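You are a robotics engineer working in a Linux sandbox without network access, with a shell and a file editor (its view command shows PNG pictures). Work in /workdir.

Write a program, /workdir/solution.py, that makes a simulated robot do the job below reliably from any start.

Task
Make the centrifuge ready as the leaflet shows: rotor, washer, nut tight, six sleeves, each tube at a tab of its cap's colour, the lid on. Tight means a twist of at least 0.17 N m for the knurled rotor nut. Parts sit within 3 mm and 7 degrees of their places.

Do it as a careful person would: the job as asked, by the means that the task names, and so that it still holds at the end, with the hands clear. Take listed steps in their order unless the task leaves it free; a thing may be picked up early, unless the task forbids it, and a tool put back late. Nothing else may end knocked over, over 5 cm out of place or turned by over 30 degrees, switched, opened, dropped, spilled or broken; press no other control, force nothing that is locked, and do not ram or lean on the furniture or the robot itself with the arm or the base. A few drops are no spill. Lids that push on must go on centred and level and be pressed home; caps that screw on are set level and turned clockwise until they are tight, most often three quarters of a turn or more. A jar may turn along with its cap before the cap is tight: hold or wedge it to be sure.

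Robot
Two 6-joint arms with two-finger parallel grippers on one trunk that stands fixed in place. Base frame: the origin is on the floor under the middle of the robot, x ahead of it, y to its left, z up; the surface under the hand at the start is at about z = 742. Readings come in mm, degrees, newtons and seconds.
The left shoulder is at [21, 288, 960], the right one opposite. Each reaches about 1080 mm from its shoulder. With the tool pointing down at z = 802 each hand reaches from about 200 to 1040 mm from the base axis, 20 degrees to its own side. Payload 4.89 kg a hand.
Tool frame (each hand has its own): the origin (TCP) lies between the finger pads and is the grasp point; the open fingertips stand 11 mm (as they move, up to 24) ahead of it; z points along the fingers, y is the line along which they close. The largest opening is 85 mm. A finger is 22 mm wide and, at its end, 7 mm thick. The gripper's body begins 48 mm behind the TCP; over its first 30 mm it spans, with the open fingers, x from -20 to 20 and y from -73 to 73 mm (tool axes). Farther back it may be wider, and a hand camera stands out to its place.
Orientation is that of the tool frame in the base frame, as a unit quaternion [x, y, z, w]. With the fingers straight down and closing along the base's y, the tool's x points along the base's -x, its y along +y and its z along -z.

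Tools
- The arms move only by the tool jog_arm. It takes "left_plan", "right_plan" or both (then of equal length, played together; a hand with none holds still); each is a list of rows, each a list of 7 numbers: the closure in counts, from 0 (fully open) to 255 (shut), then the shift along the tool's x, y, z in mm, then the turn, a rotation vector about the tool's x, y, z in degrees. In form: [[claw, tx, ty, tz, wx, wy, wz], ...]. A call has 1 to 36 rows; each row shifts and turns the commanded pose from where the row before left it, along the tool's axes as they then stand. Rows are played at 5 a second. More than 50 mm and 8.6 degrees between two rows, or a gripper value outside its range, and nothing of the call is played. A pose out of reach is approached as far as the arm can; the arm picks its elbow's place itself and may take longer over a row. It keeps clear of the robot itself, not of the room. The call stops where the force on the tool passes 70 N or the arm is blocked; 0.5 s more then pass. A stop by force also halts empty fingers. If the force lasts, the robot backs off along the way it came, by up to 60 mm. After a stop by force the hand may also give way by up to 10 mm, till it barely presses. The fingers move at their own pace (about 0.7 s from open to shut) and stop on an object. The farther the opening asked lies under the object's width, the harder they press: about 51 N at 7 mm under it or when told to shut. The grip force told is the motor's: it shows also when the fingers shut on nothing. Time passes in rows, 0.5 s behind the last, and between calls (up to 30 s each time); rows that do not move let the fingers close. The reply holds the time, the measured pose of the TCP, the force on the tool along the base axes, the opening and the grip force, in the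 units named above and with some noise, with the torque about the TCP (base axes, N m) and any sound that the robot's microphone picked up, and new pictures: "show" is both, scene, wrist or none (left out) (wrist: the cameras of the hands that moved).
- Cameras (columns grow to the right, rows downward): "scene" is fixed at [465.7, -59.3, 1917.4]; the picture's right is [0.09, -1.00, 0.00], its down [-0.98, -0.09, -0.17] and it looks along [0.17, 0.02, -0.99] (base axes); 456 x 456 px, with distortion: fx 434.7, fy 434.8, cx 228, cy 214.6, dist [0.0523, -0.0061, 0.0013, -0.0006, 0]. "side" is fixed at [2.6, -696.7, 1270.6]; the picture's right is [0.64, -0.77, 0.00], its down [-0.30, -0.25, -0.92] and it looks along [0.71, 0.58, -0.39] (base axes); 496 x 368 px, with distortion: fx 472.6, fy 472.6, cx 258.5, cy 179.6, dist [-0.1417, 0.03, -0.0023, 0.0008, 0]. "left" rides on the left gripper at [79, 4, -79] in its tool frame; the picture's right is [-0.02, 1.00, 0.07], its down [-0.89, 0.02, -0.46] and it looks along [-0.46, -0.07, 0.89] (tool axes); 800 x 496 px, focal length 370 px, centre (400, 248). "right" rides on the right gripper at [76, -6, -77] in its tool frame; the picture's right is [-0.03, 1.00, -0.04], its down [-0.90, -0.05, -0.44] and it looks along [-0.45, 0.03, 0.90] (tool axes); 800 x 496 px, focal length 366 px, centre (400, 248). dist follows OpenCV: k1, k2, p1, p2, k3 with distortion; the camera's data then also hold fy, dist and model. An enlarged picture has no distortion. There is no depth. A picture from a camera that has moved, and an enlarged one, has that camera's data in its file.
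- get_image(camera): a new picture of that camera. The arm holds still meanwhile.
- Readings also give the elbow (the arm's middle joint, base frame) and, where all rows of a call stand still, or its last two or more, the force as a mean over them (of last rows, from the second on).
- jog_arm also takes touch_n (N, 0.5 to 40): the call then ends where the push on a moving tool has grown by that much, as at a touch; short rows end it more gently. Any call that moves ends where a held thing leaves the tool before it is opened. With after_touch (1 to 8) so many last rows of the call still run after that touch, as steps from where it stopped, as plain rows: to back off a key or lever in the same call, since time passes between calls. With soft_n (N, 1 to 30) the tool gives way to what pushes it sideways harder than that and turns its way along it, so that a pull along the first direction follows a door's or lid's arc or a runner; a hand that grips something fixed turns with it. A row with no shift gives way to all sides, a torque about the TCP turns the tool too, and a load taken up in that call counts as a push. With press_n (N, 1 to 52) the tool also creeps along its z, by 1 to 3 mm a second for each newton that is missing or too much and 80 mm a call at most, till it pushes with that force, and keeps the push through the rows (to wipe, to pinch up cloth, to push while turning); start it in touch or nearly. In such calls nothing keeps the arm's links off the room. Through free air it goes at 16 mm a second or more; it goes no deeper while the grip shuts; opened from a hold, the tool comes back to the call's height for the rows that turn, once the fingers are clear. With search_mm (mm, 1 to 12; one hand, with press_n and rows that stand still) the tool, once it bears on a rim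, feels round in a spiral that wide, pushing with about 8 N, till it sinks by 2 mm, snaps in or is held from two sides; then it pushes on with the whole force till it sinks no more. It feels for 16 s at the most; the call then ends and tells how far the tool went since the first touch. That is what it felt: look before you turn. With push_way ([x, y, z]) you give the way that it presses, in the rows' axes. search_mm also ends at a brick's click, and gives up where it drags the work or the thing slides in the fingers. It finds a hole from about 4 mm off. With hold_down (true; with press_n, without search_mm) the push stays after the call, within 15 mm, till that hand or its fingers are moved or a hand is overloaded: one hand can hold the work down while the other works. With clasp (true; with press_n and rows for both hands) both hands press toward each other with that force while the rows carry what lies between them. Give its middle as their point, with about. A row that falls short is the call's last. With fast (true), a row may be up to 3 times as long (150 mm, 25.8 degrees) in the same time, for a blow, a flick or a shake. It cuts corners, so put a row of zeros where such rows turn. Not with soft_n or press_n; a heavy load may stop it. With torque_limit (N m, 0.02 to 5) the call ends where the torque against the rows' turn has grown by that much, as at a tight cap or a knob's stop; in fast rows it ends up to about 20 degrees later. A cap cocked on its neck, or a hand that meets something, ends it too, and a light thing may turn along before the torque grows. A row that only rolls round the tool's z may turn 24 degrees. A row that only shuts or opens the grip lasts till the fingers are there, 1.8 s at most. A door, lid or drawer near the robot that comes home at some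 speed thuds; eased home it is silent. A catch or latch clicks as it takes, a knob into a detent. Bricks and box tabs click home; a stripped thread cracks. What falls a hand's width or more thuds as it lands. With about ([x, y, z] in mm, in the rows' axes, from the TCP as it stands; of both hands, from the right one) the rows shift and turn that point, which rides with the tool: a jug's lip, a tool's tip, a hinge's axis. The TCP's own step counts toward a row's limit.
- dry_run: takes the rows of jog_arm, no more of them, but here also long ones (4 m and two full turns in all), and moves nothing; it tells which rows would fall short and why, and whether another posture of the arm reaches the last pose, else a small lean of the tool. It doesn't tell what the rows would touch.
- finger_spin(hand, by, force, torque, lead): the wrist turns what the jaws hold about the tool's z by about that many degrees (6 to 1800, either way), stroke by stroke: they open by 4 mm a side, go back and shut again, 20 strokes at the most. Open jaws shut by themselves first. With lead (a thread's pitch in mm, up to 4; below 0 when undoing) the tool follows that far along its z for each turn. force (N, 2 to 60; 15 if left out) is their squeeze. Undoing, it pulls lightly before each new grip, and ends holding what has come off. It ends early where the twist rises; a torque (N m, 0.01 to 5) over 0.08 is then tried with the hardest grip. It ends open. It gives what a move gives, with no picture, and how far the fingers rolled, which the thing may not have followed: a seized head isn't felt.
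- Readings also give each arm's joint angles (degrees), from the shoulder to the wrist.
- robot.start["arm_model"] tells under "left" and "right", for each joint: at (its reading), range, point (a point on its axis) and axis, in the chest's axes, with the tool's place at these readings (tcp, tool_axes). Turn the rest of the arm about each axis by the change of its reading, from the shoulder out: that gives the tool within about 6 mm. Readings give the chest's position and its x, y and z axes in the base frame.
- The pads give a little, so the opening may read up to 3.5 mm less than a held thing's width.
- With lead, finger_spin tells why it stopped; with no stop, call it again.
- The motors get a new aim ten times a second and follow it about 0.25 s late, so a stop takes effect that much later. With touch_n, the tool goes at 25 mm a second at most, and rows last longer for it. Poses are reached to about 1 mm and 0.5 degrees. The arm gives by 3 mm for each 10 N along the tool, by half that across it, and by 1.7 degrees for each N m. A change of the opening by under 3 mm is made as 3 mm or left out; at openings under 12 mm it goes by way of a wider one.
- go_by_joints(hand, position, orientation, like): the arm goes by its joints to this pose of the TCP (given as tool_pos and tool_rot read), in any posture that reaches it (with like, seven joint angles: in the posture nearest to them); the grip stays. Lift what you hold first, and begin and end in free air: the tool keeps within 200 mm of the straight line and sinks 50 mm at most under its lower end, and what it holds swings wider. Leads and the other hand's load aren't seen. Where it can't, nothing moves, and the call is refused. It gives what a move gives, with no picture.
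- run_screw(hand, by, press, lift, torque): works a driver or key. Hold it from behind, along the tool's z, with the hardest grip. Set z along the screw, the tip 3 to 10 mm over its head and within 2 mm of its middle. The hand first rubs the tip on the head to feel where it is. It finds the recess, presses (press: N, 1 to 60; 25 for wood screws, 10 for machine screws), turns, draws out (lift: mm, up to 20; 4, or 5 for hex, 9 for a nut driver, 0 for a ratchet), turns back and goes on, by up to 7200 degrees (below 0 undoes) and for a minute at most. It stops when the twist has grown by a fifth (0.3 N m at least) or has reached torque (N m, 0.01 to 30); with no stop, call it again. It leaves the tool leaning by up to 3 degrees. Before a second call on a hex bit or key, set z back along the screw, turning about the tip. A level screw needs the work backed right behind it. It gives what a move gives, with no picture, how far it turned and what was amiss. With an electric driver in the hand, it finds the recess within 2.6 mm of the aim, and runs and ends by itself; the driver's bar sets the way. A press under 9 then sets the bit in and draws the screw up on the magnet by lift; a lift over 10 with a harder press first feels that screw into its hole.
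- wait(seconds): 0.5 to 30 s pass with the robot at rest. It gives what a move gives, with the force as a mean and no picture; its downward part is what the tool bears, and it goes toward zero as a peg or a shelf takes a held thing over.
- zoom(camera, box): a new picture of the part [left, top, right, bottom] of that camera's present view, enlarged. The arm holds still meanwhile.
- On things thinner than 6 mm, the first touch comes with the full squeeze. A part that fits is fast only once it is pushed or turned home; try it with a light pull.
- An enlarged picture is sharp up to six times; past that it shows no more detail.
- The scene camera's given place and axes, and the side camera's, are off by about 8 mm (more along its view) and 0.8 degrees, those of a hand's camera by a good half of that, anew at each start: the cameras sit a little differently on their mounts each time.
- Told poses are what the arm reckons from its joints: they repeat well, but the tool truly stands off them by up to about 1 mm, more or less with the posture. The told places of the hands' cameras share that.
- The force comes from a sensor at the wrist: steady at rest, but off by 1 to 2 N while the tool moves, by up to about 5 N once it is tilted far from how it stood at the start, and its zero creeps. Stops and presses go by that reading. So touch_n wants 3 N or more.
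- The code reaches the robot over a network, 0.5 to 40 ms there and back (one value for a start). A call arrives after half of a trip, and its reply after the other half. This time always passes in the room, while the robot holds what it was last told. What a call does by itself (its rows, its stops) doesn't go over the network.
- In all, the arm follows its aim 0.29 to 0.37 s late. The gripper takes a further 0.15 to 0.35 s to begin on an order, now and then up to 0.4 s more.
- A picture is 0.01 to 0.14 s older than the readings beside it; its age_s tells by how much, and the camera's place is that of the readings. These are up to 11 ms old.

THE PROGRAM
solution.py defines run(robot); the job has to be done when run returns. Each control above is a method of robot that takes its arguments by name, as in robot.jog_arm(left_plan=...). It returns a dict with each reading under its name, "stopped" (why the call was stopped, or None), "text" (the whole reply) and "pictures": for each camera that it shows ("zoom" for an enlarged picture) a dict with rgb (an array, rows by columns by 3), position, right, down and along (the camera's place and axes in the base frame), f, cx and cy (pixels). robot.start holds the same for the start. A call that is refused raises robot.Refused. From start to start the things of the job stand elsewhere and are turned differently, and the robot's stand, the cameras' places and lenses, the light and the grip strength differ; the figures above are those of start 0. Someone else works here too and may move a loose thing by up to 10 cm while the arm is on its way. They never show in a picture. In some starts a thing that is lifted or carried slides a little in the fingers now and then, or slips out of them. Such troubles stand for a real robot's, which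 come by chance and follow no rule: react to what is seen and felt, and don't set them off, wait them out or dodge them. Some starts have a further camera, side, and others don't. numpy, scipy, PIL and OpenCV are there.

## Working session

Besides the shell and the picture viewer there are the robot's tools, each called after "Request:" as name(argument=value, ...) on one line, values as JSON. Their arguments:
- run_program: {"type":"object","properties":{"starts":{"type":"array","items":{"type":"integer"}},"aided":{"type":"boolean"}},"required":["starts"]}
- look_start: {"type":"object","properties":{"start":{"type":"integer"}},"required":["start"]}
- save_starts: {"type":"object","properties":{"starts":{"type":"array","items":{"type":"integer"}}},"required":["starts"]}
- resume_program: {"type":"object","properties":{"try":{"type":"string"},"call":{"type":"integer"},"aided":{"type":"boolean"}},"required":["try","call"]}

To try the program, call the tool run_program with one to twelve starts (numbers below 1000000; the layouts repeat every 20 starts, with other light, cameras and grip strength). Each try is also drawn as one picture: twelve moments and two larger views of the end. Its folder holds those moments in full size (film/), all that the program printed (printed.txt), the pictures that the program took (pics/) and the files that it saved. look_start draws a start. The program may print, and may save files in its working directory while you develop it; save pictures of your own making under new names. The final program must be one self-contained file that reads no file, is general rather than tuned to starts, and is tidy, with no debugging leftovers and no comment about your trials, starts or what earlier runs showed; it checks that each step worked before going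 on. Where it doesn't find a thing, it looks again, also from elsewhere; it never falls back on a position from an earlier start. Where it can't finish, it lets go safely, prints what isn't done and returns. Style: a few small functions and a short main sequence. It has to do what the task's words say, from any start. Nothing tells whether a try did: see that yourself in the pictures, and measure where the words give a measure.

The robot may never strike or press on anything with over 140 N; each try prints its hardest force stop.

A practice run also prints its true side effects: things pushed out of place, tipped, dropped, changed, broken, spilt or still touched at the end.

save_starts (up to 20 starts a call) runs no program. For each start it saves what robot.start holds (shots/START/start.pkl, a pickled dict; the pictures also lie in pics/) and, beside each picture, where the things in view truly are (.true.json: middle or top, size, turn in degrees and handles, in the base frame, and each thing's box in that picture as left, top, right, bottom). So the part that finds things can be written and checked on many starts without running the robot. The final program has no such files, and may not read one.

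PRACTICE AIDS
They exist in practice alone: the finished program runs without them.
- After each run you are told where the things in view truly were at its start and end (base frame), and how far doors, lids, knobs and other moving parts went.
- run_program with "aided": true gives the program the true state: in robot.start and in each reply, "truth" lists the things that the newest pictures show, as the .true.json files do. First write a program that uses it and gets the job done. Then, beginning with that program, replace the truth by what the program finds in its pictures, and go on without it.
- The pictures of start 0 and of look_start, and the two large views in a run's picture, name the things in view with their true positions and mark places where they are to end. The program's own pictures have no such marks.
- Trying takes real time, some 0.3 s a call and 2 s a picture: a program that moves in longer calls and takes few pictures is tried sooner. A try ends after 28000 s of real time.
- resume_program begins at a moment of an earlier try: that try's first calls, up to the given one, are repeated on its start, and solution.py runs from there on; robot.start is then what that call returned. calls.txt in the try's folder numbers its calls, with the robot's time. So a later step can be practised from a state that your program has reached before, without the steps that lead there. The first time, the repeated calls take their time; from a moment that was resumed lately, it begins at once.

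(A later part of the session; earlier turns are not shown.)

View /workdir/pics/a1.png

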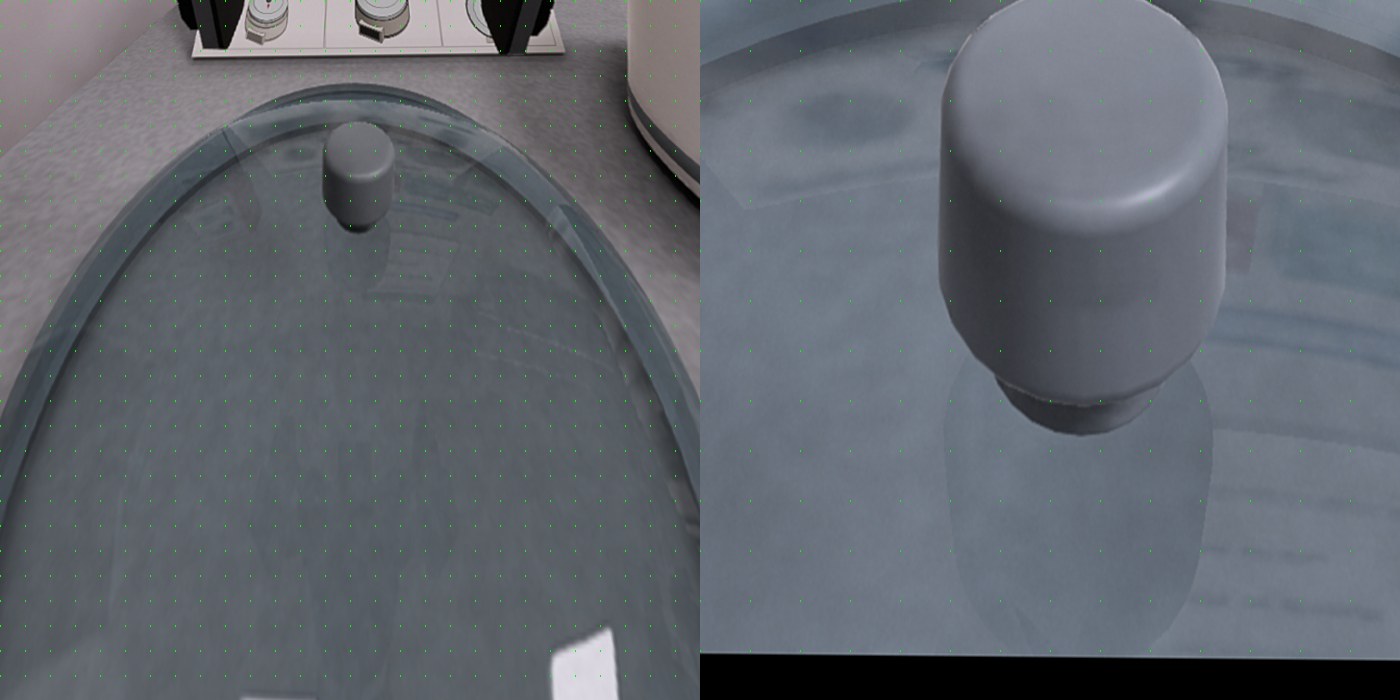

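```bash
cd /workdir && ls -la . dev runs && cat dev/base.py && cat dev/v0.py
```

```text
.:
total 44
drwxr-xr-x  7 agent agent 4096 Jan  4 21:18 .
drwxr-xr-x 22 root  root  4096 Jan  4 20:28 ..
drwxr-xr-x  2 agent agent 4096 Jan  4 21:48 dev
drwxr-xr-x  2 agent agent 4096 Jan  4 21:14 pics
drwxr-xr-x  6 agent agent 4096 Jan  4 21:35 runs
drwxr-xr-x 22 agent agent 4096 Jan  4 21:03 shots
-rw-r--r--  1 agent agent 7748 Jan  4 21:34 solution.py
drwxr-xr-x  3 agent agent 4096 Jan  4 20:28 start0
-rw-r--r--  1 agent agent  970 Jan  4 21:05 tab.py

dev:
total 60
drwxr-xr-x 2 agent agent 4096 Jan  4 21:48 .
drwxr-xr-x 7 agent agent 4096 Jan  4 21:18 ..
-rw-r--r-- 1 agent agent 3767 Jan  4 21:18 base.py
-rw-r--r-- 1 agent agent  176 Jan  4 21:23 c0.npy
-rw-r--r-- 1 agent agent 1950 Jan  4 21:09 e1.py
-rw-r--r-- 1 agent agent 2164 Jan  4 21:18 e2.py
-rw-r--r-- 1 agent agent 2703 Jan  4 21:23 e3.py
-rw-r--r-- 1 agent agent 3981 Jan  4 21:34 e4.py
-rw-r--r-- 1 agent agent 2239 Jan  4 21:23 m1.py
-rw-r--r-- 1 agent agent 2932 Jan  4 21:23 m2.py
-rw-r--r-- 1 agent agent  502 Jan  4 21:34 m3.py
-rw-r--r-- 1 agent agent 1755 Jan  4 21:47 m4.py
-rw-r--r-- 1 agent agent 2763 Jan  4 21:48 m5.py
-rw-r--r-- 1 agent agent  613 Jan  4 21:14 sheet.py
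-rw-r--r-- 1 agent agent 3080 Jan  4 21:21 v0.py

runs:
total 24
drwxr-xr-x 6 agent agent 4096 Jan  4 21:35 .
drwxr-xr-x 7 agent agent 4096 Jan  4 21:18 ..
drwxr-xr-x 4 agent agent 4096 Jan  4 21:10 002_start0
drwxr-xr-x 4 agent agent 4096 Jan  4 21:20 003_start0
drwxr-xr-x 4 agent agent 4096 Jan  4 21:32 004_start0
drwxr-xr-x 4 agent agent 4096 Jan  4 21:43 005_start0
import pickle, time
import numpy as np, cv2
from scipy.spatial.transform import Rotation as Rot

DOWN = np.array([[-1., 0, 0], [0, 1, 0], [0, 0, -1]])

def down(yaw=0., tilt=0.):
    return Rot.from_euler('z', yaw, degrees=True).as_matrix() @ DOWN @ Rot.from_euler('y', tilt, degrees=True).as_matrix()

def project(pic, P):
    d = np.asarray(P, float) - pic['position']
    z = d @ pic['along']
    x, y = d @ pic['right'] / z, d @ pic['down'] / z
    if pic.get('dist') is not None:
        k1, k2, p1, p2, k3 = pic['dist']
        r2 = x * x + y * y
        g = 1 + r2 * (k1 + r2 * (k2 + r2 * k3))
        x, y = x * g + 2 * p1 * x * y + p2 * (r2 + 2 * x * x), y * g + p1 * (r2 + 2 * y * y) + 2 * p2 * x * y
    return np.stack([pic['cx'] + pic['f'] * x, pic['cy'] + pic.get('fy', pic['f']) * y], -1)

class Rig:
    def __init__(s, robot):
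        s.robot = robot; s.last = robot.start; s.claw = {'left': 0, 'right': 0}; s.n = 0
    def pos(s, h): return np.array(s.last[h + '_tool_pos'], float)
    def rot(s, h): return Rot.from_quat(s.last[h + '_tool_rot']).as_matrix()
    def rows(s, h, p=None, R=None, step=40., turn=8., claw=None, p0=None, R0=None):
        p0 = s.pos(h) if p0 is None else p0; R0 = s.rot(h) if R0 is None else R0
        p = p0 if p is None else np.asarray(p, float); R = R0 if R is None else R
        w = Rot.from_matrix(R0.T @ R).as_rotvec(degrees=True)
        n = max(1, int(np.ceil(max(np.linalg.norm(p - p0) / step, np.linalg.norm(w) / turn))))
        out = []
        c = s.claw[h] if claw is None else claw
        for i in range(n):
            Ri = R0 @ Rot.from_rotvec(w * i / n, degrees=True).as_matrix()
            out.append([c, *map(float, Ri.T @ (p - p0) / n), *map(float, w / n)])
        return out
    def play(s, h, rows, **kw):
        for i in range(0, len(rows), 36):
            s.last = s.robot.jog_arm(**{h + '_plan': rows[i:i + 36]}, **kw)
            if s.last['stopped']: break
        s.claw[h] = rows[-1][0]
        return s.last
    def move(s, h, p=None, R=None, step=40., turn=8., claw=None, **kw):
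        r = s.play(h, s.rows(h, p, R, step, turn, claw), **kw)
        s.show(h, 'move %s' % (None if p is None else np.round(p, 1)))
        return r
    def grip(s, h, claw, n=1):
        r = s.play(h, [[claw, 0, 0, 0, 0, 0, 0]] * n); s.show(h, 'grip %d' % claw); return r
    def show(s, h, tag=''):
        r = s.last
        e = Rot.from_matrix(s.rot(h) @ DOWN.T).as_euler('zyx', degrees=True)
        print('%.1f %s | pos %s rot %s F %s T %s gap %s gf %s stop %s' % (r['time_s'], tag, r[h + '_tool_pos'], e.round(1), r[h + '_wrist_force'], r[h + '_wrist_torque'], r[h + '_finger_gap'], r[h + '_grip_force'], r['stopped']),
              {k: v for k, v in r.items() if not k.startswith(('left_', 'right_', 'chest')) and 'joints allow' not in k and k not in ('time_s', 'stopped', 'text', 'pictures', 'truth', 'arm_model')})
    def save(s, r, name):
        for c, pic in r['pictures'].items():
            d = dict(pic); d['truth'] = r.get('truth')
            d['read'] = {k: v for k, v in s.last.items() if k not in ('pictures', 'text', 'truth')}
            cv2.imwrite('%s_%s.png' % (name, c), pic['rgb'][..., ::-1]); d.pop('rgb')
            pickle.dump(d, open('%s_%s.pkl' % (name, c), 'wb'))
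    def image(s, cam, name):
        r = s.robot.get_image(camera=cam); s.save(r, name); s.truth = r.get('truth'); return r['pictures'][cam]
    def zoom(s, cam, pic, P, half, name):
        u, v = project(pic, P)
        H, W = pic['rgb'].shape[:2]
        hw, hh = half, half * H / W
        u = np.clip(u, hw, W - hw); v = np.clip(v, hh, H - hh)
        r = s.robot.zoom(camera=cam, box=[int(u - hw), int(v - hh), int(u + hw), int(v + hh)]); s.save(r, name)
        return r['pictures']['zoom']
import pickle, glob, json, numpy as np, cv2
from scipy.spatial.transform import Rotation as Rot
from scipy.optimize import least_squares
from scipy import ndimage as ndi
np.set_printoptions(precision=2, suppress=True, linewidth=160)
def load(name):
    d = pickle.load(open(name + '.pkl', 'rb')); d['rgb'] = cv2.imread(name + '.png')[..., ::-1].copy(); return d
def cam(pic, c):
    A = np.stack([pic['right'], pic['down'], pic['along']], 1)
    return pic['position'] + A @ c[:3], A @ Rot.from_rotvec(c[3:6], degrees=True).as_matrix()
def proj(pic, c, P):
    p, A = cam(pic, c); q = (np.asarray(P) - p) @ A
    f = pic['f'] * (1 + (c[6] if len(c) > 6 else 0))
    return q[..., :2] / q[..., 2:] * f + [pic['cx'] - .5, pic['cy'] - .5]
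def ray(pic, c, uv):
    p, A = cam(pic, c); uv = np.asarray(uv, float)
    d = np.concatenate([(uv - [pic['cx'] - .5, pic['cy'] - .5]) / pic['f'], np.ones(uv.shape[:-1] + (1,))], -1) @ A.T
    return p, d
def onz(pic, c, uv, z):
    p, d = ray(pic, c, uv); return p + d * ((z - p[2]) / d[..., 2:])
def ortho(pic, c, centre, half, res, ex=(0, -1, 0), ey=(-1, 0, 0)):
    g = np.arange(-half, half, res) + res / 2
    P = np.asarray(centre) + g[None, :, None] * np.array(ex) + g[:, None, None] * np.array(ey)
    uv = proj(pic, c, P).astype(np.float32)
    return cv2.remap(pic['rgb'], uv[..., 0], uv[..., 1], cv2.INTER_CUBIC)
def circ(r, z, n=48, c=(0, 0)):
    a = np.arange(n) * 2 * np.pi / n
    return np.stack([c[0] + r * np.cos(a), c[1] + r * np.sin(a), z + 0 * a], 1), np.stack([-np.sin(a), np.cos(a), 0 * a], 1)
def edges(pic, c, P, T, w):
    u = proj(pic, c, P); t = proj(pic, c, P + .01 * T) - u; t /= np.linalg.norm(t, axis=1, keepdims=True)
    n = np.stack([t[:, 1], -t[:, 0]], 1)
    if 'g' not in pic: pic['g'] = cv2.GaussianBlur(np.sqrt(pic['rgb'].astype(np.float32) + 4), (0, 0), .7)
    s = np.arange(-w - 1, w + 1.01, .25)
    q = (u[:, None] + s[None, :, None] * n[:, None]).astype(np.float32)
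    v = cv2.remap(pic['g'], q[..., 0], q[..., 1], cv2.INTER_CUBIC, borderMode=cv2.BORDER_REPLICATE)
    g = np.linalg.norm(v[:, 4:] - v[:, :-4], axis=2); s = s[2:-2]
    pk = (g[:, 1:-1] >= g[:, 2:]) & (g[:, 1:-1] > g[:, :-2])
    sc = pk * np.sqrt(g[:, 1:-1]) * np.exp(-(s[1:-1] / w) ** 2)
    k = sc.argmax(1) + 1; i = np.arange(len(k))
    a, b, cc = g[i, k - 1], g[i, k], g[i, k + 1]
    off = s[k] + .25 * .5 * (a - cc) / np.minimum(a - 2 * b + cc, -1e-6)
    H, W = pic['rgb'].shape[:2]
    ok = (sc.max(1) > 0) & (b > .15) & (u[:, 0] > 3) & (u[:, 0] < W - 3) & (u[:, 1] > 3) & (u[:, 1] < H - 3)
    return u + np.where(ok, off, 0)[:, None] * n, n, ok
def draw(pic, c, P, name, scale=2, crop=True):
    im = cv2.resize(pic['rgb'][..., ::-1], None, fx=scale, fy=scale, interpolation=cv2.INTER_CUBIC)
    uv = (proj(pic, c, P) + .5) * scale - .5
    for u, v in uv: cv2.circle(im, (int(round(u)), int(round(v))), 1, (0, 255, 0), -1)
    if crop:
        lo = np.maximum(uv.min(0) - 40, 0).astype(int); hi = (uv.max(0) + 40).astype(int); im = im[lo[1]:hi[1], lo[0]:hi[0]]
    cv2.imwrite('/workdir/pics/' + name + '.png', im)
```

```bash
cd /workdir && cat dev/e4.py; ls dev/e*.py; cat dev/e3.py; cat tab.py
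```

```text
def run(robot):
    g = Rig(robot); h = 'right'
    def tr(name):
        r = robot.get_image(camera='scene')
        print('   TRUTH', [(t['centre'], t['yaw'], t['tilt'], t['foot_top_z']) for t in r['truth'] if name in t['name'] and (t['centre'][2] > 800 or 'lid' in name)])
    def cl(gap): return int(round(255 * (1 - gap / 85.3)))
    def txt(): print('   TEXT', [l for l in g.last['text'].split('\n') if not l.startswith(('left_', 'right_', 'chest', 'time'))])
    def go(p, R=None, **kw):
        g.move(h, p, R, **kw)
    def fine(p, R):
        g.move(h, p, R)
        if np.linalg.norm((g.pos(h) - p)[:2]) > .45: g.move(h, p, R)
    def shot(name, P, half):
        pic = g.image(h, name); g.zoom(h, pic, P, half, name)
    Z = np.array([0, 0, 1.])
    t0 = time.time()
    g.claw[h] = cl(48)
    S = np.array([772.35, -45.05, 893.5]); N = np.array([744.25, -448.1, 765.1])
    R = down(-3)
    fine(N + 15.5 * Z, R); g.grip(h, 255); go(N + 190 * Z, R)
    R = down(170)
    go(S + 80 * Z, down(90))
    fine(S + (8 + 35.5) * Z, R); txt(); shot('nhover', S + 15 * Z, 150)
    go(S + (-10 + 35.5) * Z, R, step=1.5, touch_n=4); txt(); shot('ntouch', S + 15 * Z, 150)
    g.grip(h, cl(44)); shot('nloose', S + 15 * Z, 150)
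    g.play(h, [[cl(44), 0, 0, 7, 0, 0, 0]])
    for i in range(12):
        g.grip(h, 255)
        g.play(h, [[255, 0, 0, 1.25 * 23 / 360, 0, 0, 23]] * 14, torque_limit=0.12); g.show(h, 'turn'); txt()
        if g.last['stopped']: break
        g.play(h, [[cl(44), 0, 0, 0, 0, 0, 0]] + [[cl(44), 0, 0, 0, 0, 0, -23]] * 14); g.show(h, 'back')
        if i % 3 == 0: shot('nspin%d' % i, S, 150)
    g.last = robot.finger_spin(hand=h, by=180, force=40, torque=0.28, lead=1.25); g.show(h, 'spin'); txt()
    shot('ntight', S, 150)
    print(time.time() - t0)
    R = down(0)
    go(g.pos(h) + 50 * Z); go(S + 80 * Z, R); shot('ndone', S, 200)
    ring = lambda k: S + [50 * np.cos(np.radians(-78 + 60 * k)), 50 * np.sin(np.radians(-78 + 60 * k)), -36]
    for k, P in [(0, [656.05, -330.95, 813.6]), (1, [656.6, -287.95, 813.6]), (4, [655.5, -373.95, 813.6])]:
        P = np.array(P)
        go(P + 150 * Z, R, claw=cl(34)); go(P + 70 * Z, R); shot('slook%d' % k, P, 120); fine(P + 9.5 * Z, R); g.grip(h, 255); go(P + 175 * Z, R); shot('scarry%d' % k, P + 130 * Z, 200)
        go(ring(k) + 135 * Z, R); fine(ring(k) + (77.5 + 6) * Z + [0, k * .3, 0], R); shot('shover%d' % k, ring(k) + 35 * Z, 200); tr('sleeve')
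        go(ring(k) + (9.5 + 15) * Z + [0, k * .3, 0], R, step=5, touch_n=8); tr('sleeve')
        g.grip(h, cl(34)); go(ring(k) + 110 * Z, R); shot('sin%d' % k, ring(k), 200); tr('sleeve')
    for k, P in [(0, [607.6, -287.4, 833.6]), (1, [607.05, -330.4, 833.6])]:
        P = np.array(P)
        go(P + 130 * Z, R, claw=cl(28)); go(P + 70 * Z, R); shot('tlook%d' % k, P, 120); fine(P + 9.5 * Z, R); g.grip(h, cl(13)); go(P + 175 * Z, R); shot('tcarry%d' % k, P + 130 * Z, 200)
        go(ring(k) + 150 * Z, R); fine(ring(k) + (97.5 + 6 + 18) * Z, R); shot('thover%d' % k, ring(k) + 55 * Z, 200); tr('sample')
        go(ring(k) + (9.5 + 15 + 18) * Z, R, step=5, touch_n=5); tr('sample')
        g.grip(h, cl(28)); go(ring(k) + 120 * Z, R); shot('tin%d' % k, ring(k), 200); tr('sample')
    go([550, -400, 1020], R)
    h = 'left'; L = np.array([708, 308, 826.])
    for i, (yaw, tilt, dist) in enumerate([(0, 0, 300), (0, -25, 200), (90, 0, 200), (-90, 0, 200), (0, 0, 160)]):
        R = down(yaw, tilt)
        p = L - R @ (np.array([77, 0, -77]) + dist * np.array([-0.45, 0, 0.893]))
        go(p, R); g.grip(h, 0); shot('lid%d' % i, L - 10 * Z, 100)
    go(L + 50 * Z, R, claw=cl(50)); fine(L + 4.5 * Z, R); g.grip(h, 255); go(L + 175 * Z, R); shot('lidcarry', L + 160 * Z, 200); tr('lid')
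    fine(S + (84 + 4.5 + 10) * Z, R); shot('lidhover', S + 80 * Z, 200); tr('lid')
    go(S + 60 * Z, R, step=2, touch_n=15); txt(); tr('lid')
    g.grip(h, cl(60)); tr('lid'); go(S + 200 * Z, R); g.image(h, 'lidon')
    print(time.time() - t0)
dev/e1.py
dev/e2.py
dev/e3.py
dev/e4.py
def run(robot):
    g = Rig(robot); h = 'right'
    def tr(name):
        r = robot.get_image(camera='scene')
        print('   TRUTH', [(t['centre'], t['yaw'], t['tilt'], t['foot_top_z']) for t in r['truth'] if name in t['name']])
    def cl(gap): return int(round(255 * (1 - gap / 85.3)))
    def txt(): print('   TEXT', [l for l in g.last['text'].split('\n') if not l.startswith(('left_', 'right_', 'chest', 'time'))])
    def go(p, R=None, **kw):
        g.move(h, p, R, **kw)
    def fine(p, R):
        g.move(h, p, R)
        g.grip(h, g.claw[h], 2)
        if np.linalg.norm((g.pos(h) - p)[:2]) > .45: g.move(h, p, R)
    def shot(name, P, half):
        pic = g.image(h, name); g.zoom(h, pic, P, half, name)
    Z = np.array([0, 0, 1.])
    t0 = time.time()
    g.move('left', [500, 450, 1050], down(0))
    S = np.array([772.35, -45.05, 893.5]); Ro = np.array([783.15, -300.9, 775.5]); W = np.array([832.35, -431.05, 758.9]); N = np.array([744.25, -448.1, 765.1])
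    R = down(-20)
    go(Ro + 60 * Z, R, claw=cl(44)); fine(Ro + 8.5 * Z, R)
    g.grip(h, 255); shot('rotgrip', Ro, 400)
    go(Ro + 180 * Z); R = down(18.5); fine(S + (8 + 38.5) * Z, R); shot('rothover', S, 200); tr('six')
    go(S + (-48 + 38.5 - 3) * Z, R, step=4, touch_n=12); txt(); tr('six')
    if g.pos(h)[2] > S[2] - 48 + 38.5 + 2:
        g.play(h, [[255, 0, 0, 0, 0, 0, 0]] * 5, press_n=15, search_mm=3); g.show(h, 'search'); txt(); tr('six')
        go(np.r_[g.pos(h)[:2], S[2] - 48 + 38.5 - 3], R, step=4, touch_n=12); txt(); tr('six')
    g.grip(h, cl(44)); go(S + 80 * Z, R); shot('rotin', S - 30 * Z, 200); tr('six')
    R = down(-3)
    go(W + 190 * Z, R); go(W + 70 * Z, R, claw=cl(42)); shot('wlook', W, 100); fine(W + 14.5 * Z, R); g.grip(h, 255); go(W + 190 * Z, R)
    fine(S + (8 + 19.5) * Z, R); shot('whover', S + 8 * Z, 130); tr('washer')
    go(S + (-18 + 24.5) * Z, R, step=4, touch_n=10); txt(); tr('washer')
    if g.pos(h)[2] > S[2] + 10:
        g.play(h, [[255, 0, 0, 0, 0, 0, 0]] * 5, press_n=10, search_mm=3); g.show(h, 'search'); txt(); tr('washer')
    g.grip(h, cl(42)); go(S + 70 * Z, R); shot('win', S - 10 * Z, 80); tr('washer')
    go(N + 190 * Z, R); go(N + 70 * Z, R, claw=cl(48)); shot('nlook', N, 100); fine(N + 7.5 * Z, R); g.grip(h, 255); go(N + 190 * Z, R)
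    fine(S + (8 + 27.5) * Z, R); shot('nhover', S + 15 * Z, 150)
    go(S + (-10 + 27.5) * Z, R, step=1.5, touch_n=5); txt(); shot('ntouch', S + 15 * Z, 150)
    for i in range(5):
        g.last = robot.finger_spin(hand=h, by=1440, force=20, torque=0.28, lead=1.25); g.show(h, 'spin'); txt()
        shot('nspin%d' % i, S, 150)
        if 'twist' in g.last['text'] or g.last['stopped']: break
    print(time.time() - t0)
import json,glob,pickle,numpy as np
for s in range(20):
    T={}
    for f in glob.glob(f'shots/{s}/pics/*.true.json'):
        for t in json.load(open(f))['things']:
            T[(t['name'],tuple(t['centre']))]=t
    d=pickle.load(open(f'shots/{s}/start.pkl','rb'))
    print('==',s,d['left_tool_pos'],d['right_tool_pos'],d['left_tool_rot'],d['right_tool_rot'],d['chest position'],'scene',d['pictures']['scene']['position'],d['pictures']['scene']['f'],list(d['pictures']), d['pictures']['right']['f'],d['pictures']['right']['rgb'].shape)
    for n in sorted(set(k[0] for k in T)):
        L=[t for k,t in T.items() if k[0]==n]
        if len(L)==1: print('  ',n,L[0]['centre'],L[0]['size'],L[0]['yaw'],L[0]['tilt'],L[0]['foot_top_z'],{k:v for k,v in L[0].items() if k not in('name','centre','size','yaw','tilt','foot_top_z','box')})
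        else: print('  ',n,[tuple(int(x) for x in t['centre']) for t in L],set(tuple(t['size']) for t in L),set(t['tilt'] for t in L))
```

View /workdir/start0/pics/000_scene.png

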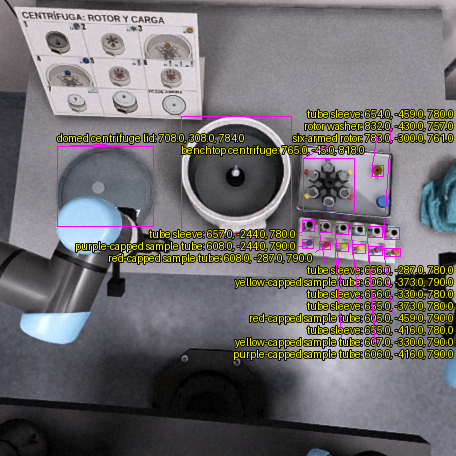

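View /workdir/start0/pics/000_right.png

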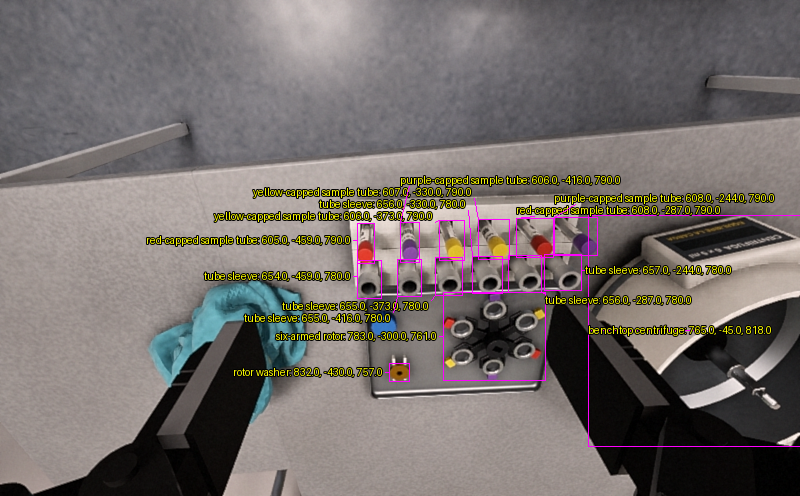

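View /workdir/start0/pics/000_left.png

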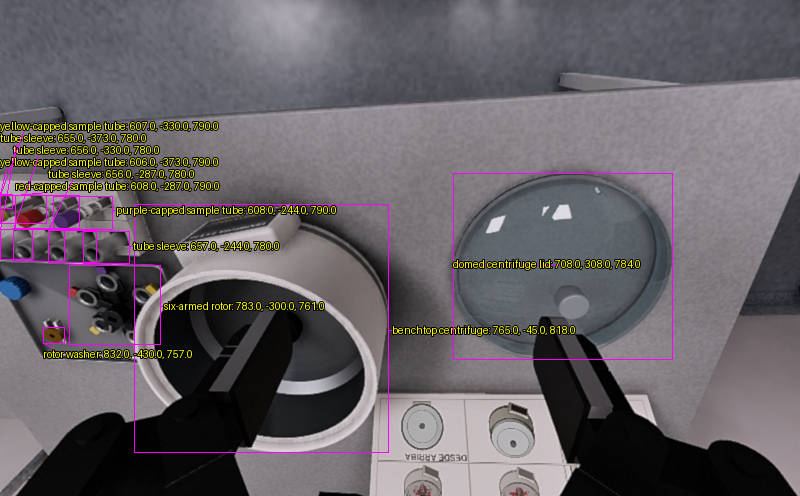

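```bash
cd /workdir && python tab.py | cut -c1-420 | head -60; ls runs/*/ | head -400 | tr '\n' ' '; cat dev/sheet.py
```

```text
== 0 [543.7, 135.7, 1080.4] [515.9, -431.8, 1064.9] [0.0, 1.0, 0.0, 0.0] [0.0, 1.0, -0.001, 0.0] [-0.0, 0.2, 960.0] scene [ 465.7  -59.3 1917.4] 434.7 ['scene', 'right', 'left', 'side'] 365.6 (496, 800, 3)
   benchtop centrifuge [765.0, -45.0, 818.0] [274.0, 287.0, 152.0] -78.0 0 [742.0, 894.0] {}
   domed centrifuge lid [708.0, 308.0, 784.0] [256.0, 256.0, 84.0] -90.0 0 [742.0, 826.0] {}
   purple-capped sample tube [(608, -244, 790), (606, -416, 790)] {(16.0, 16.0, 88.0)} {0}
   red-capped sample tube [(608, -287, 790), (605, -459, 790)] {(16.0, 16.0, 88.0)} {0}
   rotor washer [832.0, -430.0, 757.0] [28.0, 27.0, 5.0] -93.0 0 [755.0, 760.0] {}
   six-armed rotor [783.0, -300.0, 761.0] [150.0, 137.0, 30.0] -116.0 0 [746.0, 776.0] {}
   tube sleeve [(657, -244, 780), (656, -287, 780), (656, -330, 780), (655, -373, 780), (655, -416, 780), (654, -459, 780)] {(26.0, 24.0, 68.0)} {0}
   yellow-capped sample tube [(606, -373, 790), (607, -330, 790)] {(16.0, 16.0, 88.0)} {0}
== 1 [541.0, 146.7, 1121.9] [659.6, -417.0, 1113.1] [0.0, 1.0, 0.0, 0.0] [0.0, 1.0, 0.0, 0.0] [-0.0, 0.0, 959.7] scene [ 280.8  -52.  1903. ] 345.9 ['scene', 'right', 'left', 'side'] 400.0 (496, 800, 3)
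   benchtop centrifuge [677.0, 26.0, 824.0] [274.0, 287.0, 152.0] 73.0 0 [748.0, 900.0] {}
   domed centrifuge lid [646.0, 380.0, 790.0] [256.0, 256.0, 84.0] -9.0 0 [748.0, 832.0] {}
   purple-capped sample tube [(528, -185, 796), (536, -270, 796)] {(16.0, 16.0, 88.0)} {0}
   red-capped sample tube [(540, -313, 796), (544, -356, 796)] {(16.0, 16.0, 88.0)} {0}
   rotor washer [812.0, -350.0, 762.0] [28.0, 27.0, 5.0] 94.0 0 [759.0, 764.0] {}
   six-armed rotor [761.0, -234.0, 767.0] [150.0, 137.0, 30.0] -74.0 0 [752.0, 782.0] {}
   tube sleeve [(576, -180, 786), (580, -223, 786), (584, -266, 786), (589, -309, 786), (593, -351, 786), (597, -394, 786)] {(26.0, 24.0, 68.0)} {0}
   yellow-capped sample tube [(532, -228, 796), (548, -399, 796)] {(16.0, 16.0, 88.0)} {0}
== 2 [549.2, 111.1, 1109.1] [617.2, -392.3, 1045.1] [0.0, 1.0, 0.0, 0.0] [0.001, 1.0, 0.0, 0.0] [-0.1, 0.1, 959.8] scene [ 422.6  -65.6 1938.4] 411.7 ['scene', 'right', 'left', 'side'] 360.3 (496, 800, 3)
   benchtop centrifuge [750.0, 49.0, 823.0] [274.0, 287.0, 152.0] -65.0 0 [747.0, 899.0] {}
   domed centrifuge lid [694.0, 407.0, 789.0] [256.0, 256.0, 84.0] -105.0 0 [747.0, 831.0] {}
   purple-capped sample tube [(623, -221, 795), (649, -347, 795)] {(16.0, 16.0, 88.0)} {0}
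   red-capped sample tube [(632, -263, 795), (658, -389, 795)] {(16.0, 16.0, 88.0)} {0}
   rotor washer [870.0, -335.0, 762.0] [28.0, 27.0, 5.0] 94.0 0 [760.0, 765.0] {}
   six-armed rotor [818.0, -220.0, 767.0] [150.0, 137.0, 30.0] -92.0 0 [752.0, 782.0] {}
   tube sleeve [(671, -211, 785), (680, -253, 785), (688, -295, 785), (697, -337, 785), (706, -379, 785), (715, -421, 785)] {(26.0, 24.0, 68.0)} {0}
   yellow-capped sample tube [(667, -431, 795), (641, -305, 795)] {(16.0, 16.0, 88.0)} {0}
== 3 [534.6, 167.2, 1072.6] [591.0, -215.3, 1065.5] [0.0, 1.0, 0.0, 0.0] [-0.001, 1.0, -0.002, 0.0] [-0.0, -0.0, 960.0] scene [ 431.2  349.5 1872.4] 348.3 ['scene', 'right', 'left', 'side'] 438.6 (496, 800, 3)
   benchtop centrifuge [789.0, 131.0, 824.0] [274.0, 287.0, 152.0] -81.0 0 [748.0, 900.0] {}
   domed centrifuge lid [691.0, 437.0, 790.0] [256.0, 256.0, 84.0] -64.0 0 [748.0, 832.0] {}
   purple-capped sample tube [(649, -303, 796), (653, -217, 796)] {(16.0, 16.0, 88.0)} {0}
   red-capped sample tube [(657, -131, 796), (660, -88, 796)] {(16.0, 16.0, 88.0)} {0}
   rotor washer [883.0, -273.0, 762.0] [28.0, 27.0, 5.0] 89.0 0 [759.0, 764.0] {}
   six-armed rotor [842.0, -160.0, 767.0] [150.0, 137.0, 30.0] 159.0 0 [752.0, 782.0] {}
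   tube sleeve [(709, -91, 786), (706, -134, 786), (704, -177, 786), (702, -220, 786), (700, -263, 786), (698, -306, 786)] {(26.0, 24.0, 68.0)} {0}
   yellow-capped sample tube [(655, -174, 796), (651, -260, 796)] {(16.0, 16.0, 88.0)} {0}
== 4 [471.0, 52.3, 1116.8] [613.8, -523.6, 1108.0] [0.0, 1.0, 0.0, 0.0] [0.0, 1.0, -0.001, 0.0] [0.0, 0.1, 960.2] scene [ 338.1 -260.3 1878.6] 416.5 ['scene', 'right', 'left', 'side'] 409.9 (496, 800, 3)
   benchtop centrifuge [768.0, -59.0, 823.0] [274.0, 287.0, 152.0] -86.0 0 [747.0, 899.0] {}
   domed centrifuge lid [752.0, 285.0, 789.0] [256.0, 256.0, 84.0] 17.0 0 [747.0, 831.0] {}
   purple-capped sample tube [(606, -242, 795), (620, -327, 795)] {(16.0, 16.0, 88.0)} {0}
   red-capped sample tube [(635, -412, 795), (642, -454, 795)] {(16.0, 16.0, 88.0)} {0}
   rotor washer [881.0, -403.0, 762.0] [28.0, 27.0, 5.0] -85.0 0 [759.0, 764.0] {}
   six-armed rotor [837.0, -290.0, 766.0] [150.0, 137.0, 30.0] 160.0 0 [751.0, 781.0] {}
   tube sleeve [(654, -234, 785), (662, -276, 785), (669, -319, 785), (676, -361, 785), (683, -403, 785), (690, -446, 785)] {(26.0, 24.0, 68.0)} {0}
   yellow-capped sample tube [(613, -284, 795), (627, -369, 795)] {(16.0, 16.0, 88.0)} {0}
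== 5 [613.7, 92.6, 1038.1] [523.4, -347.7, 1034.8] [0.0, 1.0, 0.0, 0.0] [0.001, 1.0, 0.001, 0.0] [-0.1, -0.0, 960.0] scene [ 325.2  -21.1 1930.3] 365.2 ['scene', 'right', 'left', 'side'] 435.7 (496, 800, 3)
   benchtop centrifuge [657.0, 1.0, 818.0] [274.0, 287.0, 152.0] -108.0 0 [742.0, 894.0] {}
   domed centrifuge lid [700.0, 307.0, 784.0] [256.0, 256.0, 84.0] -108.0 0 [742.0, 826.0] {}
   purple-capped sample tube [(497, -260, 790), (476, -387, 790)] {(16.0, 16.0, 88.0)} {0}
   red-capped sample tube [(504, -218, 790), (490, -302, 790)] {(16.0, 16.0, 88.0)} {0}
   rotor washer [750.0, -438.0, 757.0] [28.0, 27.0, 5.0] -89.0 0 [754.0, 759.0] {}
   six-armed rotor [721.0, -311.0, 761.0] [150.0, 137.0, 30.0] 118.0 0 [746.0, 776.0] {}
   tube sleeve [(584, -200, 776), (546, -268, 780), (538, -311, 780), (531, -353, 780), (524, -395, 780), (517, -438, 780)] {(26.0, 24.0, 68.0)} {0}
   yellow-capped sample tube [(483, -345, 790), (468, -430, 790)] {(16.0, 16.0, 88.0)} {0}
== 6 [635.0, 192.4, 1062.3] [654.2, -429.0, 1029.9] [0.0, 1.0, 0.0, 0.001] [0.001, 1.0, 0.0, 0.0] [-0.1, -0.1, 960.0] scene [ 486.5  176.1 1907.2] 367.8 ['scene', 'right', 'left', 'side'] 420.2 (496, 800, 3)
   benchtop centrifuge [739.0, 25.0, 815.0] [274.0, 287.0, 152.0] -67.0 0 [739.0, 891.0] {}
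   domed centrifuge lid [772.0, 377.0, 781.0] [256.0, 256.0, 84.0] -14.0 0 [739.0, 823.0] {}
   purple-capped sample tube [(609, -333, 787), (614, -290, 787)] {(16.0, 16.0, 88.0)} {0}
   red-capped sample tube [(623, -204, 787), (605, -376, 787)] {(16.0, 16.0, 88.0)} {0}
   rotor washer [856.0, -387.0, 754.0] [28.0, 27.0, 5.0] 95.0 0 [752.0, 757.0] {}
runs/002_start0/: calls.txt cent2_right.pkl cent2_right.png cent2_zoom.pkl cent2_zoom.png cent3_right.pkl cent3_right.png cent3_zoom.pkl cent3_zoom.png cent_right.pkl cent_right.png cent_zoom.pkl cent_zoom.png film film.png leafL_left.pkl leafL_left.png leafLz0_zoom.pkl leafLz0_zoom.png leaf_zoom.pkl leaf_zoom.png lid_left.pkl lid_left.png nut_zoom.pkl nut_zoom.png pics printed.txt rack_right.pkl rack_right.png rack_zoom.pkl rack_zoom.png rotor_right.pkl rotor_right.png rotor_zoom.pkl rotor_zoom.png rotorhub_zoom.pkl rotorhub_zoom.png solution.py washer_right.pkl washer_right.png washer_zoom.pkl washer_zoom.png  runs/003_start0/: cal0_right.pkl cal0_right.png cal0_zoom.pkl cal0_zoom.png cal1_right.pkl cal1_right.png cal1_zoom.pkl cal1_zoom.png cal2_right.pkl cal2_right.png cal2_zoom.pkl cal2_zoom.png cal3_right.pkl cal3_right.png cal4_right.pkl cal4_right.png cal5_right.pkl cal5_right.png cal6_right.pkl cal6_right.png cal7_right.pkl cal7_right.png cal8_right.pkl cal8_right.png calls.txt claw150_right.pkl claw150_right.png claw200_right.pkl claw200_right.png claw255_right.pkl claw255_right.png film film.png low_right.pkl low_right.png lownut_zoom.pkl lownut_zoom.png lowrotor_zoom.pkl lowrotor_zoom.png pics printed.txt solution.py sp0_right.pkl sp0_right.png sp0_zoom.pkl sp0_zoom.png sp1_right.pkl sp1_right.png sp1_zoom.pkl sp1_zoom.png sp2_right.pkl sp2_right.png sp2_zoom.pkl sp2_zoom.png sp3_right.pkl sp3_right.png sp3_zoom.pkl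 sp3_zoom.png sp4_right.pkl sp4_right.png sp4_zoom.pkl sp4_zoom.png  runs/004_start0/: calls.txt film film.png nhover_right.pkl nhover_right.png nhover_zoom.pkl nhover_zoom.png nlook_right.pkl nlook_right.png nlook_zoom.pkl nlook_zoom.png nspin0_right.pkl nspin0_right.png nspin0_zoom.pkl nspin0_zoom.png nspin1_right.pkl nspin1_right.png nspin1_zoom.pkl nspin1_zoom.png nspin2_right.pkl nspin2_right.png nspin2_zoom.pkl nspin2_zoom.png nspin3_right.pkl nspin3_right.png nspin3_zoom.pkl nspin3_zoom.png ntouch_right.pkl ntouch_right.png ntouch_zoom.pkl ntouch_zoom.png pics printed.txt rotgrip_right.pkl rotgrip_right.png rotgrip_zoom.pkl rotgrip_zoom.png rothover_right.pkl rothover_right.png rothover_zoom.pkl rothover_zoom.png rotin_right.pkl rotin_right.png rotin_zoom.pkl rotin_zoom.png solution.py whover_right.pkl whover_right.png whover_zoom.pkl whover_zoom.png win_right.pkl win_right.png win_zoom.pkl win_zoom.png wlook_right.pkl wlook_right.png wlook_zoom.pkl wlook_zoom.png  runs/005_start0/: calls.txt film film.png lid0_left.pkl lid0_left.png lid0_zoom.pkl lid0_zoom.png lid1_left.pkl lid1_left.png lid1_zoom.pkl lid1_zoom.png lid2_left.pkl lid2_left.png lid2_zoom.pkl lid2_zoom.png lid3_left.pkl lid3_left.png lid3_zoom.pkl lid3_zoom.png lid4_left.pkl lid4_left.png lid4_zoom.pkl lid4_zoom.png lidcarry_left.pkl lidcarry_left.png lidcarry_zoom.pkl lidcarry_zoom.png lidhover_left.pkl lidhover_left.png lidhover_zoom.pkl lidhover_zoom.png lidon_left.pkl lidon_left.png ndone_right.pkl ndone_right.png ndone_zoom.pkl ndone_zoom.png nhover_right.pkl nhover_right.png nhover_zoom.pkl nhover_zoom.png nloose_right.pkl nloose_right.png nloose_zoom.pkl nloose_zoom.png nspin0_right.pkl nspin0_right.png nspin0_zoom.pkl nspin0_zoom.png nspin3_right.pkl nspin3_right.png nspin3_zoom.pkl nspin3_zoom.png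 ntight_right.pkl ntight_right.png ntight_zoom.pkl ntight_zoom.png ntouch_right.pkl ntouch_right.png ntouch_zoom.pkl ntouch_zoom.png pics printed.txt scarry0_right.pkl scarry0_right.png scarry0_zoom.pkl scarry0_zoom.png scarry1_right.pkl scarry1_right.png scarry1_zoom.pkl scarry1_zoom.png scarry4_right.pkl scarry4_right.png scarry4_zoom.pkl scarry4_zoom.png shover0_right.pkl shover0_right.png shover0_zoom.pkl shover0_zoom.png shover1_right.pkl shover1_right.png shover1_zoom.pkl shover1_zoom.png shover4_right.pkl shover4_right.png shover4_zoom.pkl shover4_zoom.png sin0_right.pkl sin0_right.png sin0_zoom.pkl sin0_zoom.png sin1_right.pkl sin1_right.png sin1_zoom.pkl sin1_zoom.png sin4_right.pkl sin4_right.png sin4_zoom.pkl sin4_zoom.png slook0_right.pkl slook0_right.png slook0_zoom.pkl slook0_zoom.png slook1_right.pkl slook1_right.png slook1_zoom.pkl slook1_zoom.png slook4_right.pkl slook4_right.png slook4_zoom.pkl slook4_zoom.png solution.py tcarry0_right.pkl tcarry0_right.png tcarry0_zoom.pkl tcarry0_zoom.png tcarry1_right.pkl tcarry1_right.png tcarry1_zoom.pkl tcarry1_zoom.png thover0_right.pkl thover0_right.png thover0_zoom.pkl thover0_zoom.png thover1_right.pkl thover1_right.png thover1_zoom.pkl thover1_zoom.png tin0_right.pkl tin0_right.png tin0_zoom.pkl tin0_zoom.png tin1_right.pkl tin1_right.png tin1_zoom.pkl tin1_zoom.png tlook0_right.pkl tlook0_right.png tlook0_zoom.pkl tlook0_zoom.png tlook1_right.pkl tlook1_right.png tlook1_zoom.pkl tlook1_zoom.png import sys
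from PIL import Image, ImageDraw
out, cols, rot = sys.argv[1], int(sys.argv[2]), int(sys.argv[3])
scale = float(sys.argv[4])
ims=[]
for f in sys.argv[5:]:
    im=Image.open(f).convert('RGB').rotate(rot)
    if scale!=1: im=im.resize((int(im.width*scale),int(im.height*scale)),Image.LANCZOS)
    ImageDraw.Draw(im).text((3,3),'/'.join(f.split('/')[-2:]),fill=(0,255,0))
    ims.append(im)
w=max(i.width for i in ims);h=max(i.height for i in ims)
W=Image.new('RGB',(w*cols,h*((len(ims)+cols-1)//cols)))
for i,im in enumerate(ims): W.paste(im,((i%cols)*w,(i//cols)*h))
W.save('/workdir/pics/'+out+'.png')Exception ignored on flushing sys.stdout:
BrokenPipeError: [Errno 32] Broken pipe
```

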